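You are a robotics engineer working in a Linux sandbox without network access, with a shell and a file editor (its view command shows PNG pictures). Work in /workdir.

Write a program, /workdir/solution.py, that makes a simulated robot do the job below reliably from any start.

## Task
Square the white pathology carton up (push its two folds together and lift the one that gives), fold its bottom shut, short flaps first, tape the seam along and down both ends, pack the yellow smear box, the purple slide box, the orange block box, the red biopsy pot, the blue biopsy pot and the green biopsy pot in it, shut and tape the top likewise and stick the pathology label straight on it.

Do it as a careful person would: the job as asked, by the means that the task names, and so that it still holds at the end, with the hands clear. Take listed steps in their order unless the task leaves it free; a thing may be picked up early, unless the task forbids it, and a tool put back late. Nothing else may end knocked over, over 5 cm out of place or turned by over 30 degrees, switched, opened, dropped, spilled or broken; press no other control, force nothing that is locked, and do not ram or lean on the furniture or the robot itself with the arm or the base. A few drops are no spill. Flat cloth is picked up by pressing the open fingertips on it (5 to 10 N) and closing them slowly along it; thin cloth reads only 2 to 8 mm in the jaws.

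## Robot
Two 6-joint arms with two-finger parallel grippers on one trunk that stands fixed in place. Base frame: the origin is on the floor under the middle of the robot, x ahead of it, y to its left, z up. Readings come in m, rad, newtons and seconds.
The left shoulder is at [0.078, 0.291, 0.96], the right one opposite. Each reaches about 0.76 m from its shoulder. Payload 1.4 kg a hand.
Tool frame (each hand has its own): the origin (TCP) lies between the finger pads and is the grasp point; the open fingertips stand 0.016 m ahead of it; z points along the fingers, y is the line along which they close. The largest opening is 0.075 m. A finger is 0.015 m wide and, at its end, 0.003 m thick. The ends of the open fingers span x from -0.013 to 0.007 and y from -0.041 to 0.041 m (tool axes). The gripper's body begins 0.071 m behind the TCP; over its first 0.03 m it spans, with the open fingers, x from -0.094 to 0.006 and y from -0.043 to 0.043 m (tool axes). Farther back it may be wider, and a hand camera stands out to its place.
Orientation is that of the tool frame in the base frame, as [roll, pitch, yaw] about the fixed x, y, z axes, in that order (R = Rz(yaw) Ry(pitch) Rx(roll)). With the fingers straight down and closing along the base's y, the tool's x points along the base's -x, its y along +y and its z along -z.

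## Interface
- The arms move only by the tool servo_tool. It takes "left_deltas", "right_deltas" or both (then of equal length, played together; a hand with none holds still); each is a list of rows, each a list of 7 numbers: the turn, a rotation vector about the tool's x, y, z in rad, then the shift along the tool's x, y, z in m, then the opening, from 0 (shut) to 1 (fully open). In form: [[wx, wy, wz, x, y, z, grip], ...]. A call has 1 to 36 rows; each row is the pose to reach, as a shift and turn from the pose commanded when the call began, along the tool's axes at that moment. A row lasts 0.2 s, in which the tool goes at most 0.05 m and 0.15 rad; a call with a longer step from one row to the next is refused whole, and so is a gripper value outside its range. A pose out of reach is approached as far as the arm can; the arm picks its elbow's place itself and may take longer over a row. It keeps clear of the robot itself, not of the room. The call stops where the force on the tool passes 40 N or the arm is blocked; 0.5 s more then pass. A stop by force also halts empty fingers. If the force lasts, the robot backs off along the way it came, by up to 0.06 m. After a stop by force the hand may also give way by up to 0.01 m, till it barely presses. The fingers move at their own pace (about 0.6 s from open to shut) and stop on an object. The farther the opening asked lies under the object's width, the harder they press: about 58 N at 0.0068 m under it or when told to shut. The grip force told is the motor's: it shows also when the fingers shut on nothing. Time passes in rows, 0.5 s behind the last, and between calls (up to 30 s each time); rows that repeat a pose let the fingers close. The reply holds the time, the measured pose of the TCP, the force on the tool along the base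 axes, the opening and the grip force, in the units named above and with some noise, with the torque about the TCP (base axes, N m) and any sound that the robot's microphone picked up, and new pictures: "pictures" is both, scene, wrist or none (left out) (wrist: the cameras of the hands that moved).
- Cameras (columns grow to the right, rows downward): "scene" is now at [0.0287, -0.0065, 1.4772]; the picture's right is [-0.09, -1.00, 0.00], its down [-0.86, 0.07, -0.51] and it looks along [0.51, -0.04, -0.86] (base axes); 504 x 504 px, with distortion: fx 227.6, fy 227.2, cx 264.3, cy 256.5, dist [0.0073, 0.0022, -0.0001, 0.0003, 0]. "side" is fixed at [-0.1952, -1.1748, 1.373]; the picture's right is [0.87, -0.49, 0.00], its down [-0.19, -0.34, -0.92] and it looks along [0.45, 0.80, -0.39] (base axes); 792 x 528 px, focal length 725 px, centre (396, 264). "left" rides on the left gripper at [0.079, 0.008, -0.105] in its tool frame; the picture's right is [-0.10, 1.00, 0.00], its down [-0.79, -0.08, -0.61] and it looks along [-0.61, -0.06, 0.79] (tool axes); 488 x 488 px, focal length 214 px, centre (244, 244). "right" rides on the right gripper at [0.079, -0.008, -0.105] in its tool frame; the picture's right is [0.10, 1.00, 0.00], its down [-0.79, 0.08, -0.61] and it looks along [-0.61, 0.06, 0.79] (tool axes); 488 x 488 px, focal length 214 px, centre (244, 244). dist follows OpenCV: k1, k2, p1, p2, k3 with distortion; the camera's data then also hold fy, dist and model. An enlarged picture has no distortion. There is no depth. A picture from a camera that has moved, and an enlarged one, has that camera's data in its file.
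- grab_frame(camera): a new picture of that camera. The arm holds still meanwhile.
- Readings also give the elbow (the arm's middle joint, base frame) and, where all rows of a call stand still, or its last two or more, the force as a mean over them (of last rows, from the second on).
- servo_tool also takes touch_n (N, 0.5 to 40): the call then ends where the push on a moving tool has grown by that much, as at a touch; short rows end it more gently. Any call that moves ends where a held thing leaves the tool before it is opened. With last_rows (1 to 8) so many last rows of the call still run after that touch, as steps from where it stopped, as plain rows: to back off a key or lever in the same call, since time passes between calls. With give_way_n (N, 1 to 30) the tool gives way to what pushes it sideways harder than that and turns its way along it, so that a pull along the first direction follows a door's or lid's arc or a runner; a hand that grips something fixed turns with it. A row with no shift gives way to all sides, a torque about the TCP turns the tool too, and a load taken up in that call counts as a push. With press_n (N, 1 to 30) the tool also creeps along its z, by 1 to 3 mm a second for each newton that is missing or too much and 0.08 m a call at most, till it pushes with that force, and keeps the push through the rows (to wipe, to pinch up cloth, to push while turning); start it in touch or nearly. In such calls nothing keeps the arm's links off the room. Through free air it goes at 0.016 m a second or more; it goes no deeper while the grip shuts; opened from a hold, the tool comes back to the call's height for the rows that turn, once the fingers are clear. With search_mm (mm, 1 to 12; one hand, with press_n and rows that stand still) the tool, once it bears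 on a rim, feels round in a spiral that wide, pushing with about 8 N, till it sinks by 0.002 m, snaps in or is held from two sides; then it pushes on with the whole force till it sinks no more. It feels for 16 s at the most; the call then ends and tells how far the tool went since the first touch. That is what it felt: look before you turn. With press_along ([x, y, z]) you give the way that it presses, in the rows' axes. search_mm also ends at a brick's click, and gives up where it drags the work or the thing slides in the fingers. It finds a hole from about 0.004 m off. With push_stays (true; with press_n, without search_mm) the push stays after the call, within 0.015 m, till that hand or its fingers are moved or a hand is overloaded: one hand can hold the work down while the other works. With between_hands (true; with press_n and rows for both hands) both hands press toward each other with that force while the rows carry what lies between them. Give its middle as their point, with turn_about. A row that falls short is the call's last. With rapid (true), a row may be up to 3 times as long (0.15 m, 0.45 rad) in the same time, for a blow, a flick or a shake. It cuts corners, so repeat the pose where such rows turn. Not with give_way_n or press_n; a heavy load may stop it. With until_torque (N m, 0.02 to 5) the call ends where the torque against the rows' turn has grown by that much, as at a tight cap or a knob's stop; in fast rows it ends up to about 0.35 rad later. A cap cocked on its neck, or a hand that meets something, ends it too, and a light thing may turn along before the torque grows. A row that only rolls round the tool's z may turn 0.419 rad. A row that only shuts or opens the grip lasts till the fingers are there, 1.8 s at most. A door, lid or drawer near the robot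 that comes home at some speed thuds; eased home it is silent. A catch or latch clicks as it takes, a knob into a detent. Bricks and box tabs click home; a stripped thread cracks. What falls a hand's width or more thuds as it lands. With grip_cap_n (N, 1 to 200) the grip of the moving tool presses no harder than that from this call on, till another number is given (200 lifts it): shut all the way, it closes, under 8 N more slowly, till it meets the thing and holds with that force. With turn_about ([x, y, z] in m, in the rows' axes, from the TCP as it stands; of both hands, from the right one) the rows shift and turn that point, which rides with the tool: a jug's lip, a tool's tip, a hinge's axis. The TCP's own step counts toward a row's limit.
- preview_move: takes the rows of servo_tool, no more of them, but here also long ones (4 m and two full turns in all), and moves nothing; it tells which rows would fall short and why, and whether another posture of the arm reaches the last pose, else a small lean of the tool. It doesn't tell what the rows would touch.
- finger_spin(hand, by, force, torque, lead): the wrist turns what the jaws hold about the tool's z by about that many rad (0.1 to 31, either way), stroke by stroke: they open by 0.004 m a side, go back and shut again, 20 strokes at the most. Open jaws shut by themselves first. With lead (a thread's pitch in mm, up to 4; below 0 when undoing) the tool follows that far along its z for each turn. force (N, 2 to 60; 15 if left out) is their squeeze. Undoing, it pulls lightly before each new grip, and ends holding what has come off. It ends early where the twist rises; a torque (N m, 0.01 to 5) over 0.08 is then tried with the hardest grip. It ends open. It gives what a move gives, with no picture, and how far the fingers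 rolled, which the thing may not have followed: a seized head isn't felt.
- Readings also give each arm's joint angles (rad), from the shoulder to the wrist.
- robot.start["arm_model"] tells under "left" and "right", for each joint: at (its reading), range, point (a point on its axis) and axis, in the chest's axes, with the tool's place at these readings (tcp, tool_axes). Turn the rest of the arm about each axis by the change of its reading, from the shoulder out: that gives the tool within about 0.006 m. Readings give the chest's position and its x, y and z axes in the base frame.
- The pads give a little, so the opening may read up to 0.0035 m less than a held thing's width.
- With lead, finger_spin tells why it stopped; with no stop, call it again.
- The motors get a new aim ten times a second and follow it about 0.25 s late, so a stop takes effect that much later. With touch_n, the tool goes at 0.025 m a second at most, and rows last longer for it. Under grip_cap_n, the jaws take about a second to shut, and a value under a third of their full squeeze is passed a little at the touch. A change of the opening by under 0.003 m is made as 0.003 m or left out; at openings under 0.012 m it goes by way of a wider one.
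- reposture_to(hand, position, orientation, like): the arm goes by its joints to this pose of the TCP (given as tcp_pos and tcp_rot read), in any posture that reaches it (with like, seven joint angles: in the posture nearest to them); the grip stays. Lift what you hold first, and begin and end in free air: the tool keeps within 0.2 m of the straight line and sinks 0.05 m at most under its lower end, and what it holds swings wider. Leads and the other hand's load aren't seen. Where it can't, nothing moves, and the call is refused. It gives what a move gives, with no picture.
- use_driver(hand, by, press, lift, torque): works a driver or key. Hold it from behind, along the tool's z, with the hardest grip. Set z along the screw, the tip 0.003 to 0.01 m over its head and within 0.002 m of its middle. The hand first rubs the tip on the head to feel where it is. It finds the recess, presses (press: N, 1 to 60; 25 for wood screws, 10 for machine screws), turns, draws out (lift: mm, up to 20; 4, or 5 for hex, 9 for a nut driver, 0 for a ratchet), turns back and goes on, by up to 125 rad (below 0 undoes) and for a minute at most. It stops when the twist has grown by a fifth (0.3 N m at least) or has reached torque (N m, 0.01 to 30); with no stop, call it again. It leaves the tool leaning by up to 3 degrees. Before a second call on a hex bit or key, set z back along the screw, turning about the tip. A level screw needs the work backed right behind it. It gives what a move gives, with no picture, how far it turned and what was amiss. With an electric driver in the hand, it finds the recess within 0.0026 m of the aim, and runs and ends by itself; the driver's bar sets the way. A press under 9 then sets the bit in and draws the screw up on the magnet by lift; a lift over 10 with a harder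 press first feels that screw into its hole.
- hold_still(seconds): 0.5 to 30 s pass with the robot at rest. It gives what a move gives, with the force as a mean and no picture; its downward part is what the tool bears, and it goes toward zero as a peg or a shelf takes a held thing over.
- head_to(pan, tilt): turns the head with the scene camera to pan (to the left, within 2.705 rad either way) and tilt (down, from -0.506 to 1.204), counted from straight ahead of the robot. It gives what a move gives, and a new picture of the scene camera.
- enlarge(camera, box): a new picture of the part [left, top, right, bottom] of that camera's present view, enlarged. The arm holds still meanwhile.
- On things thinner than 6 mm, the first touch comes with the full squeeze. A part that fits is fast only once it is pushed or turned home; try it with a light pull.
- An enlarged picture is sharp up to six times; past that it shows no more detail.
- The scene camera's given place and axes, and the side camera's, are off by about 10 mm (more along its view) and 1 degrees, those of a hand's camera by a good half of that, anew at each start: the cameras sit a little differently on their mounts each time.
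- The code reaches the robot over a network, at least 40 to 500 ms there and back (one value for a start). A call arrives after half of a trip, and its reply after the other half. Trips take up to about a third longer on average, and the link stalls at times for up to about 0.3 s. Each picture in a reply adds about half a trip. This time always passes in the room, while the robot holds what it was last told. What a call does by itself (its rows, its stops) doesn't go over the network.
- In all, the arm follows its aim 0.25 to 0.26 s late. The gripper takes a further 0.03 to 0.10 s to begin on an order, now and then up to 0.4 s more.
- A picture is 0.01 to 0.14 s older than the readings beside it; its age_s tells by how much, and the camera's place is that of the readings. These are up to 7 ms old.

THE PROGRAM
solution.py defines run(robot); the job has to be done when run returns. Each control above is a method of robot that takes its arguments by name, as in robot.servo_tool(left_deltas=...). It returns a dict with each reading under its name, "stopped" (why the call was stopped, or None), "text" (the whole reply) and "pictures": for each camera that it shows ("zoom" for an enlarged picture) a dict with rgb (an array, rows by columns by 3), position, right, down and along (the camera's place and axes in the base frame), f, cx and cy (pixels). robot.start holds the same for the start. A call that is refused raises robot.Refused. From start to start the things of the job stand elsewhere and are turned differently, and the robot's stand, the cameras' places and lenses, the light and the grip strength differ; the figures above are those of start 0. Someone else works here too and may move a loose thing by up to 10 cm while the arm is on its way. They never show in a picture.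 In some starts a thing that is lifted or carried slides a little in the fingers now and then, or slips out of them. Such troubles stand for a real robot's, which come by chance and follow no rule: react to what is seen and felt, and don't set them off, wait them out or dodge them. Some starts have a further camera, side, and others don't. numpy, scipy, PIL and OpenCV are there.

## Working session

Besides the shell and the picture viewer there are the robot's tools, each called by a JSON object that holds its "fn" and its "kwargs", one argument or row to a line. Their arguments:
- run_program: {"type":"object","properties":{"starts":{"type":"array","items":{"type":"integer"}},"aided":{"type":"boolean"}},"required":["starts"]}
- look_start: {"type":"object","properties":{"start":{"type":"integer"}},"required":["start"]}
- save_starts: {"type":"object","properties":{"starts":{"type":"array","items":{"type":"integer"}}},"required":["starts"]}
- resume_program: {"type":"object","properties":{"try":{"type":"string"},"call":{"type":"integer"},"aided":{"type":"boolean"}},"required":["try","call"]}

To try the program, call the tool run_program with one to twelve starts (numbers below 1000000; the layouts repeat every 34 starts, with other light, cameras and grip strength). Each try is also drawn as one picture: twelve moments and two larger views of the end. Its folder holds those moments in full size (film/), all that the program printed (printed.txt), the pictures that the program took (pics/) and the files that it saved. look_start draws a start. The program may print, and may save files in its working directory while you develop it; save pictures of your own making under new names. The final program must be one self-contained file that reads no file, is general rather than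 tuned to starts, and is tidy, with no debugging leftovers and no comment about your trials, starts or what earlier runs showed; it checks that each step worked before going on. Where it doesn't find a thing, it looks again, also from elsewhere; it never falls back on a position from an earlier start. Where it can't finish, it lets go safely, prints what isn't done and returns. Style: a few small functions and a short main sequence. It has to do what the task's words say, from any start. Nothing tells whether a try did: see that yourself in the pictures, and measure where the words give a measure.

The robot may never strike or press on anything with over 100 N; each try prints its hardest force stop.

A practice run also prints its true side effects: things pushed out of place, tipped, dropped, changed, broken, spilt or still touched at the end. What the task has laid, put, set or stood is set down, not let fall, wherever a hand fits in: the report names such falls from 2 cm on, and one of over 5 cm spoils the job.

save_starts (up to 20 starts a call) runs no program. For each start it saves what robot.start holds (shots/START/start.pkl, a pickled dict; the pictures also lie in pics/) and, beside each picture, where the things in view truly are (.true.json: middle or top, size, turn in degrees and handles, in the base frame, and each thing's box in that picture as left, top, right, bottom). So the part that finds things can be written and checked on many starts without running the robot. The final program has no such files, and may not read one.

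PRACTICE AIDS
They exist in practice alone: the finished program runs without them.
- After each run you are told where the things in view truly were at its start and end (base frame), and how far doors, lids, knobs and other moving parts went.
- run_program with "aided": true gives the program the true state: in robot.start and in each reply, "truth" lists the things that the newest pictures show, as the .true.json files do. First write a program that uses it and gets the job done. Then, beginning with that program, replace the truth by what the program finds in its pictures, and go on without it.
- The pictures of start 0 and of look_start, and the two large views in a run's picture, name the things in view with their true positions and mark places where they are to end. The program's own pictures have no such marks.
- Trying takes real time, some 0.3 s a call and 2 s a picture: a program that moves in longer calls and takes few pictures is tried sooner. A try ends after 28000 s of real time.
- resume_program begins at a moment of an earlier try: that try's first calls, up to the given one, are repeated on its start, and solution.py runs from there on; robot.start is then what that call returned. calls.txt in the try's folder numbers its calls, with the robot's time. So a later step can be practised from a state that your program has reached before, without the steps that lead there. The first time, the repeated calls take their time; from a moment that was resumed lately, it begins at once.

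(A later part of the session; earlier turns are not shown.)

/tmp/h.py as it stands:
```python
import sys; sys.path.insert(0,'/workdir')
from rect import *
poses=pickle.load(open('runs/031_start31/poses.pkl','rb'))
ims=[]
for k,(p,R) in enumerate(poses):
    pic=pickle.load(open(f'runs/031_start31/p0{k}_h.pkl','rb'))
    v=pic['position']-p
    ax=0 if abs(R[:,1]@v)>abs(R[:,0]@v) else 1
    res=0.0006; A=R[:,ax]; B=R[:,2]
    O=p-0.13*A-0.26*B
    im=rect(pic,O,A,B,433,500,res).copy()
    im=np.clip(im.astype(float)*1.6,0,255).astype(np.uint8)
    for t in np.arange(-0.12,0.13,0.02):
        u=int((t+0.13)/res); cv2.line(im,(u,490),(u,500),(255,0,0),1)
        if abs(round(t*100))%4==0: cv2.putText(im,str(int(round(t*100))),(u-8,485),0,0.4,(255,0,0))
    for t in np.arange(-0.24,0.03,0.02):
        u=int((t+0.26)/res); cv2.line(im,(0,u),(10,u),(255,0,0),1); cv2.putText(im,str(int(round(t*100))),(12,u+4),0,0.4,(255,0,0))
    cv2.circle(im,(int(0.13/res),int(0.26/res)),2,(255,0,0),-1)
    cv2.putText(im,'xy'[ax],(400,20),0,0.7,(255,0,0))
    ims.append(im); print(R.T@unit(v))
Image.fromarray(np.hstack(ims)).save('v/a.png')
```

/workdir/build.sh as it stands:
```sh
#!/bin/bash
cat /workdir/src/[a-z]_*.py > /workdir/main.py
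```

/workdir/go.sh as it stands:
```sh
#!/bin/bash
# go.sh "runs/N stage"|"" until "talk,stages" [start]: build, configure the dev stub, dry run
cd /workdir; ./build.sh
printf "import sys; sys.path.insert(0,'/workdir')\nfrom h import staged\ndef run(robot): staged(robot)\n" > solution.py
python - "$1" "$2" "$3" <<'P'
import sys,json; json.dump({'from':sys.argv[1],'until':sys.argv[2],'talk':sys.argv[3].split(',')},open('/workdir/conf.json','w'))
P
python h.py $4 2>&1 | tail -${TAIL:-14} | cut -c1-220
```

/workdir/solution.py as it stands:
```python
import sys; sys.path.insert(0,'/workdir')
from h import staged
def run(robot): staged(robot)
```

```bash
cd /workdir; ls; wc -l src/*.py h.py go.sh build.sh
```

```text
__pycache__
body.py
build.sh
cnt
conf.json
dev.py
dry.sh
e1.py
e2.py
e3.py
e4.py
e5.py
e6.py
go.sh
h.py
kin.py
lay.py
main.py
mot.py
off.py
pics
rect.py
resume.txt
runs
s1.py
sheet.sh
sheetn.sh
shots
solution.py
src
start0
tools_m.py
use.sh
v
  374 src/a_motion.py
   19 src/b_model.py
  337 src/c_job.py
  142 h.py
    8 go.sh
    2 build.sh
  882 total
```

```bash
cd /workdir; cat src/a_motion.py
```

```text
"""Squares a flat carton up, shuts and tapes its bottom, packs it, shuts and tapes its top and labels it."""
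import cv2
import numpy as np
from scipy.optimize import least_squares
from scipy.spatial.transform import Rotation

HANDS = ('left', 'right')
ENDS = (('left', 1), ('right', -1))
TABLE = 0.74
Z = np.array([0., 0., 1.])
NO_PUSH = np.zeros(3)


class Trouble(Exception):
    """A step did not work."""


# ---------------------------------------------------------------- geometry

def sind(a):
    return np.sin(np.radians(a))


def cosd(a):
    return np.cos(np.radians(a))


def unit(v):
    return np.asarray(v, float) / np.linalg.norm(v)


def bearing(v):
    return np.degrees(np.arctan2(v[1], v[0]))


def wrap(a, period=360):
    return (a + period / 2) % period - period / 2


def turn(v):
    return Rotation.from_rotvec(v).as_matrix()


def turn_of(R):
    return Rotation.from_matrix(R).as_rotvec()


def yawed(a):
    return turn(np.radians(a) * Z)


def frame(z, x):
    z = unit(z)
    x = unit(x - z * (x @ z))
    return np.column_stack([x, np.cross(z, x), z])


def lean(ahead, side, pitch, tilt=0):
    """Tool frame that points down, pitched toward ahead and tilted toward side, with its camera behind."""
    return frame(sind(pitch) * ahead + cosd(pitch) * (sind(tilt) * side - cosd(tilt) * Z), -ahead)


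def beads(*segments):
    """Spheres (x, y, z, radius) along segments (start, end, radius)."""
    rows = [np.r_[p, r] for a, b, r in segments
            for p in np.linspace(a, b, 2 + int(np.linalg.norm(np.subtract(b, a)) / max(r, 0.012)))]
    return np.array(rows).reshape(-1, 4)


def distance(points, block):
    """Signed distance of points from a block (centre, axes, half sizes)."""
    centre, axes, half = block
    d = np.abs((points - centre) @ axes) - half
    return np.linalg.norm(np.maximum(d, 0), axis=-1) + np.minimum(d.max(-1), 0)


# ---------------------------------------------------------------- arms

class Chain:
    """Kinematics of one arm."""
    USED = [0, 1, 3, 4, 5, 6]

    def __init__(self, model, chest):
        self.zero = np.array(model['at'])[self.USED]
        self.low, self.high = np.array(model['range'])[self.USED].T
        self.points = np.array(model['point'])[self.USED] + chest
        self.axes = np.array([unit(a) for a in np.array(model['axis'])[self.USED]])
        self.cross = np.array([np.cross(np.eye(3), a) for a in self.axes])
        self.tcp = np.array(model['tcp']) + chest
        self.tool = Rotation.from_matrix(np.array(model['tool_axes']).T).as_matrix()

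    def links(self, q):
        """Tool place and frame, joint places and joint axes, for one posture or many."""
        d = (np.asarray(q) - self.zero)[..., None, None]
        turns = np.eye(3) + np.sin(d) * self.cross + (1 - np.cos(d)) * (self.cross @ self.cross)
        R, t = np.broadcast_to(np.eye(3), d.shape[:-3] + (3, 3)), 0
        points, axes = [], []
        for k, (p, a) in enumerate(zip(self.points, self.axes)):
            points.append(R @ p + t)
            axes.append(R @ a)
            R = R @ turns[..., k, :, :]
            t = points[-1] - R @ p
        return R @ self.tcp + t, R @ self.tool, np.stack(points, -2), np.stack(axes, -2)

    def pose(self, q):
        return self.links(q)[:2]

    def jacobian(self, q):
        p, _, points, axes = self.links(q)
        return np.vstack([np.cross(axes, p - points).T, axes.T])

    def near(self, p, R, q, rounds=40):
        """The posture next to q that comes nearest to the pose, and by how much it misses."""
        for _ in range(rounds):
            p0, R0, points, axes = self.links(q)
            miss = np.r_[p - p0, 0.2 * turn_of(R @ R0.T)]
            if np.linalg.norm(miss) < 1e-5:
                break
            J = np.vstack([np.cross(axes, p0 - points).T, 0.2 * axes.T])
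            step = J.T @ np.linalg.solve(J @ J.T + 1e-4 * np.eye(6), miss)
            q = np.clip(q + step * min(1, 0.4 / np.abs(step).max()), self.low, self.high)
        return q, np.linalg.norm(miss)

    def solve(self, p, R):
        """A posture for the pose, or None."""
        facing = np.radians(bearing(p - R @ [0.044, 0, 0.15] - self.points[0])) * self.axes[0][2]
        for roll in (0, -1.6, 1.6):
            q, miss = self.near(p, R, np.array([facing, 0.4, 1.4, 0.6, 1.57, roll]), 25)
            if miss < 5e-4:
                return q

    def slack(self, q):
        return np.minimum(q - self.low, self.high - q).min()


class Arm:
    """One arm: where its tip is wanted, how hard it is to push, and the command that makes the soft joints do so."""
    STIFFNESS = np.array([80., 80., 80., 10., 10., 10.])
    FRICTION = np.array([0.005, 0.015, 0.016, 0.02, 0.019, 0.017])
    PALM = beads(*[((x, -0.028, -0.086), (x, 0.028, -0.086), 0.017) for x in (-0.079, -0.044, -0.009)],
                 ((-0.044, 0, -0.125), (-0.044, 0, -0.17), 0.036),
                 ((0.085, 0, -0.108), (0.085, 0, -0.108), 0.022), ((0.085, 0, -0.108), (-0.01, 0, -0.14), 0.008))
    FINGER = beads(((0.004, 0.001, 0.014), (0.002, 0.007, -0.015), 0.003), ((0.002, 0.007, -0.015), (-0.004, 0.015, -0.06), 0.009),
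                   ((-0.011, 0.001, 0.014), (-0.036, 0.005, -0.017), 0.003), ((-0.036, 0.005, -0.017), (-0.083, 0.008, -0.056), 0.006),
                   ((-0.02, 0.015, -0.035), (-0.055, 0.015, -0.058), 0.01))

    def __init__(self, name, start):
        self.name = name
        self.chain = Chain(start['arm_model'][name], np.array(start['chest position']))
        self.grip = 1.0
        self.tip = np.zeros(3)
        self.drop()
        self.read(start)
        self.restart()

    def read(self, reply):
        self.pos = np.array(reply[self.name + '_tcp_pos'])
        self.rot = Rotation.from_euler('xyz', reply[self.name + '_tcp_rot']).as_matrix()
        self.q = self.chain.near(self.pos, self.rot, np.array(reply[self.name + '_joint angles'])[Chain.USED], 5)[0]
        self.width = reply[self.name + '_gripper_width']

    def restart(self):
        self.p, self.R = self.sent = self.pos, self.rot
        self.wanted = self.asked = self.q
        self.push, self.way, self.bend = NO_PUSH, np.zeros(6), np.zeros(6)

    def take(self, weight, centre, shape):
        self.weight, self.centre, self.cargo = weight, np.asarray(centre, float), shape

    def drop(self):
        self.take(0.0, NO_PUSH, beads())

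    @property
    def at(self):
        return self.pos + self.rot @ self.tip

    @property
    def goal(self):
        return self.p + self.R @ self.tip

    def error(self):
        return np.linalg.norm(self.at - self.goal) + 0.1 * np.linalg.norm(turn_of(self.rot @ self.R.T))

    def posture(self, p, R):
        return self.chain.solve(p - R @ self.tip, R)

    def command(self):
        self.asked = np.clip(self.wanted + self.way * self.FRICTION + self.bend, self.chain.low + 0.01, self.chain.high - 0.01)
        return (*self.chain.pose(self.asked), self.grip)

    def aim(self, q, grip, push):
        self.way = np.where(np.abs(q - self.wanted) > 3e-4, np.sign(q - self.wanted), self.way)
        self.p, self.R = self.chain.pose(q)
        self.wanted, self.grip, self.push = q, grip, push
        lift = self.weight * Z
        twist = np.cross(self.R @ self.centre, lift) + np.cross(self.R @ self.tip, push)
        self.bend = self.chain.jacobian(q).T @ np.r_[push + lift, twist] / self.STIFFNESS
        return self.command()

    def reach(self, p, R, grip, push):
        q, miss = self.chain.near(p - R @ self.tip, R, self.wanted)
        if miss > 0.006:
            raise Trouble(f'the {self.name} hand cannot reach {np.round(p, 3)}')
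        return self.aim(q, grip, push)

    def learn(self, normal=None):
        """Put what is left of the error down to the command; in touch with a face, take the face's place as felt."""
        if normal is not None:
            self.p = self.p + normal * ((self.at - self.goal) @ normal)
            self.wanted = self.chain.near(self.p, self.R, self.wanted)[0]
        error = self.wanted - self.q
        self.sent = self.chain.pose(self.asked - error)
        self.way = np.where(np.abs(error) > 0.15 * self.FRICTION, np.sign(error), self.way)
        return self.command()

    def body(self, q, grip=None):
        """Centres and radii of spheres that cover the hand, its load and the arm; the upper arm's come last."""
        p, R, points, _ = self.chain.links(q)
        finger = self.FINGER + [0, 0.0375 * (self.grip if grip is None else grip), 0, 0]
        hand = np.vstack([finger, finger * [1, -1, 1, 1], self.PALM, self.cargo])
        centres, radii = [p[..., None, :] + hand[:, :3] @ np.swapaxes(R, -1, -2)], [hand[:, 3]]
        for k, count, radius in ((3, 3, 0.046), (2, 7, 0.042), (1, 6, 0.04)):
            t = np.linspace(0, 1, count)[:, None]
            centres.append(points[..., k + 1, None, :] * (1 - t) + points[..., k, None, :] * t)
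            radii.append(np.full(count, radius))
        return np.concatenate(centres, -2), np.concatenate(radii)


class Bot:
    """Both arms, and the things that their free moves go round."""

    def __init__(self, robot):
        self.robot, self.last = robot, robot.start
        self.arm = {h: Arm(h, robot.start) for h in HANDS}
        level = np.eye(3)
        self.things = {'table': ([0.7, 0, TABLE - 0.1], level, [0.53, 1.2, 0.1]),
                       'platform': ([0.03, 0, 0.8], level, [0.13, 0.435, 0.05]),
                       'mast': ([-0.02, 0, 1.2], level, [0.07, 0.07, 0.4])}

    def call(self, name, **arguments):
        reply = getattr(self.robot, name)(**arguments)
        if 'left_tcp_pos' in reply:
            self.last = reply
            for arm in self.arm.values():
                arm.read(reply)
        return reply

    def heard(self, sound):
        return any(line.startswith('heard') and sound in line for line in self.last['text'].split('\n'))

    def play(self, rows, **options):
        """Send rows of commanded poses (p, R, grip), in as many calls as they need."""
        done, total = 0, max(map(len, rows.values()))
        while done < total:
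            deltas = {}
            for h, poses in rows.items():
                p0, R0 = self.arm[h].sent
                deltas[h] = np.array([[*turn_of(R0.T @ R), *(R0.T @ (p - p0)), g] for p, R, g in poses[done:done + 36]])
            n = min(1 + np.argmax(np.r_[np.linalg.norm(d[:-1, :3], axis=1) > 1.8, True]) for d in deltas.values())
            reply = self.call('servo_tool', rapid=True, **{h + '_deltas': d[:n].tolist() for h, d in deltas.items()}, **options)
            done += n
            for h in rows:
                self.arm[h].sent = rows[h][done - 1][:2]
                if reply['stopped']:
                    self.arm[h].restart()
            if reply['stopped']:
                return False
        return True

    def move(self, paths, speed=0.15, spin=0.6, rest=1, **options):
        """paths: hand -> waypoints (p, R, grip, push), None or left out for unchanged, passed in step by the hands."""
        rows = {h: [] for h in paths}
        for k in range(max(map(len, paths.values()))):
            legs, n = {}, 1
            for h, way in paths.items():
                arm = self.arm[h]
                now = (arm.goal, arm.R, arm.grip, arm.push)
                p, R, grip, push = [a if b is None else b for a, b in zip(now, (*way[min(k, len(way) - 1)], None, None, None))]
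                legs[h] = now, p - now[0], turn_of(arm.R.T @ R), grip, push - arm.push
                n = max(n, *(np.linalg.norm(legs[h][i]) / most for i, most in ((1, 0.2 * speed), (2, 0.2 * spin), (4, 2))))
            n = int(np.ceil(n - 1e-6))
            for h, (now, shift, twist, grip, more) in legs.items():
                rows[h] += [self.arm[h].reach(now[0] + shift * t, now[1] @ turn(twist * t), grip, now[3] + more * t)
                            for t in np.arange(1, n + 1) / n]
        return self.play({h: r + r[-1:] * rest for h, r in rows.items()}, **options)

    def go(self, h, p=None, R=None, grip=None, push=None, **options):
        return self.move({h: [(p, R, grip, push)]}, **options)

    def both(self, steps, **options):
        return self.move({h: [step[h] for step in steps] for h in HANDS}, **options)

    def settle(self, *hands, within=0.002, tries=2):
        for _ in range(tries):
            off = [h for h in hands or HANDS if self.arm[h].error() > within]
            if off:
                self.play({h: [self.arm[h].learn()] * 2 for h in off})

    def track(self, steps, speed=0.05, within=0.004, most=8):
        """Pass the steps one by one; what a tip falls short by is added to its push, up to most newtons."""
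        extra = {h: NO_PUSH for h in steps[0]}
        for step in steps:
            for _ in range(3):
                self.move({h: [(p, R, g, push + extra[h])] for h, (p, R, g, push) in step.items()}, speed=speed, rest=0)
                short = {h: self.arm[h].goal - self.arm[h].at for h in step}
                for h in step:
                    more = extra[h] + 180 * short[h]
                    extra[h] = more * most / max(np.linalg.norm(more), most)
                if max(map(np.linalg.norm, short.values())) < within:
                    break

    def clearance(self, h, q, grip=None, but=()):
        """The least gap between an arm in these postures and the things, the other arm and its own shoulder."""
        arm, other = self.arm[h], self.arm[HANDS[h == 'left']]
        centres, radii = arm.body(q, grip)
        gaps = [(distance(centres, block) - radii)[..., :-6].min(-1) for name, block in self.things.items() if name not in but]
        for mine, places, sizes in ((slice(None), *other.body(other.wanted)),
                                    (slice(-16), arm.chain.points[1] - np.outer([0, 0.05, 0.1], Z), 0.035)):
            squares = (centres[..., mine, :] ** 2).sum(-1)[..., None] + (places ** 2).sum(-1) - 2 * centres[..., mine, :] @ places.T
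            gaps.append((np.sqrt(np.abs(squares)) - radii[mine, None] - sizes).min((-1, -2)) - 0.015)
        return np.min(gaps, axis=0)

    def route(self, h, goal, grip, but):
        """Postures from the present one to the goal, by way of others where the straight way is not clear."""
        arm, chance = self.arm[h], np.random.default_rng(0)
        ends = np.array([arm.wanted, goal])
        room = self.clearance(h, ends, grip, but)

        def laid_out(corners):
            return np.vstack([np.linspace(a, b, 2 + int(np.abs(b - a).max() / 0.04))[1:] for a, b in zip(corners, corners[1:])])

        def lack(way):
            needed = np.min([np.abs(way - q).max(1) * 0.08 + r - 0.006 for q, r in zip(ends, room)], axis=0)
            return (np.minimum(needed, 0.03) - self.clearance(h, way, grip, but)).clip(0).sum() * 50

        corners = np.linspace(*ends, 4)
        least = lack(laid_out(corners))
        for _ in range(400):
            if least == 0:
                return laid_out(corners)
            trial = corners.copy()
            trial[1:3] += chance.normal(0, chance.choice([0.08, 0.25]), 6) * chance.choice([[1, 0], [0, 1], [1, 1]])[:, None]
            trial[1:3] = np.clip(trial[1:3], arm.chain.low + 0.08, arm.chain.high - 0.08)
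            cost = lack(laid_out(trial))
            if cost < least:
                corners, least = trial, cost
        raise Trouble(f'the {h} hand finds no free way')

    def travel(self, h, p, R, grip=None, speed=0.35, but=()):
        """Move a hand's tip through free air to a pose."""
        arm = self.arm[h]
        grip = arm.grip if grip is None else grip
        goal = arm.posture(p, R)
        if goal is None:
            raise Trouble(f'the {h} hand cannot reach {np.round(p, 3)}')
        way = np.vstack([arm.wanted, self.route(h, goal, max(grip, arm.grip), but)])
        places, frames = arm.chain.pose(way)
        twists = Rotation.from_matrix(frames[1:] @ frames[:-1].transpose(0, 2, 1)).magnitude()
        lengths = np.max([np.linalg.norm(np.diff(places, axis=0), axis=1), 0.28 * twists, 0.28 * np.abs(np.diff(way, axis=0)).max(1)], axis=0)
        along = np.r_[0, np.cumsum(lengths + 1e-6)]
        n = 2 + int(1.3 * along[-1] / (0.2 * speed))
        t = np.arange(1, n + 1) / n
        marks = along[-1] * (0.5 * t + 0.25 * (1 - np.cos(np.pi * t)))
        rows = [arm.aim(q, grip, NO_PUSH) for q in np.column_stack([np.interp(marks, along, joint) for joint in way.T])]
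        if not self.play({h: rows + rows[-1:]}):
            raise Trouble(f'the {h} hand was stopped on its way')

    def park(self, *hands):
        """Put hands aside, out of the head camera's view of the table."""
        for h, side in ENDS:
            if h in (hands or HANDS):
                self.arm[h].tip = np.zeros(3)
                out = yawed(55 * side)
                self.travel(h, np.array([0.25, 0.57 * side, 1.0]), lean(out[:, 0], out[:, 1], 15))
```

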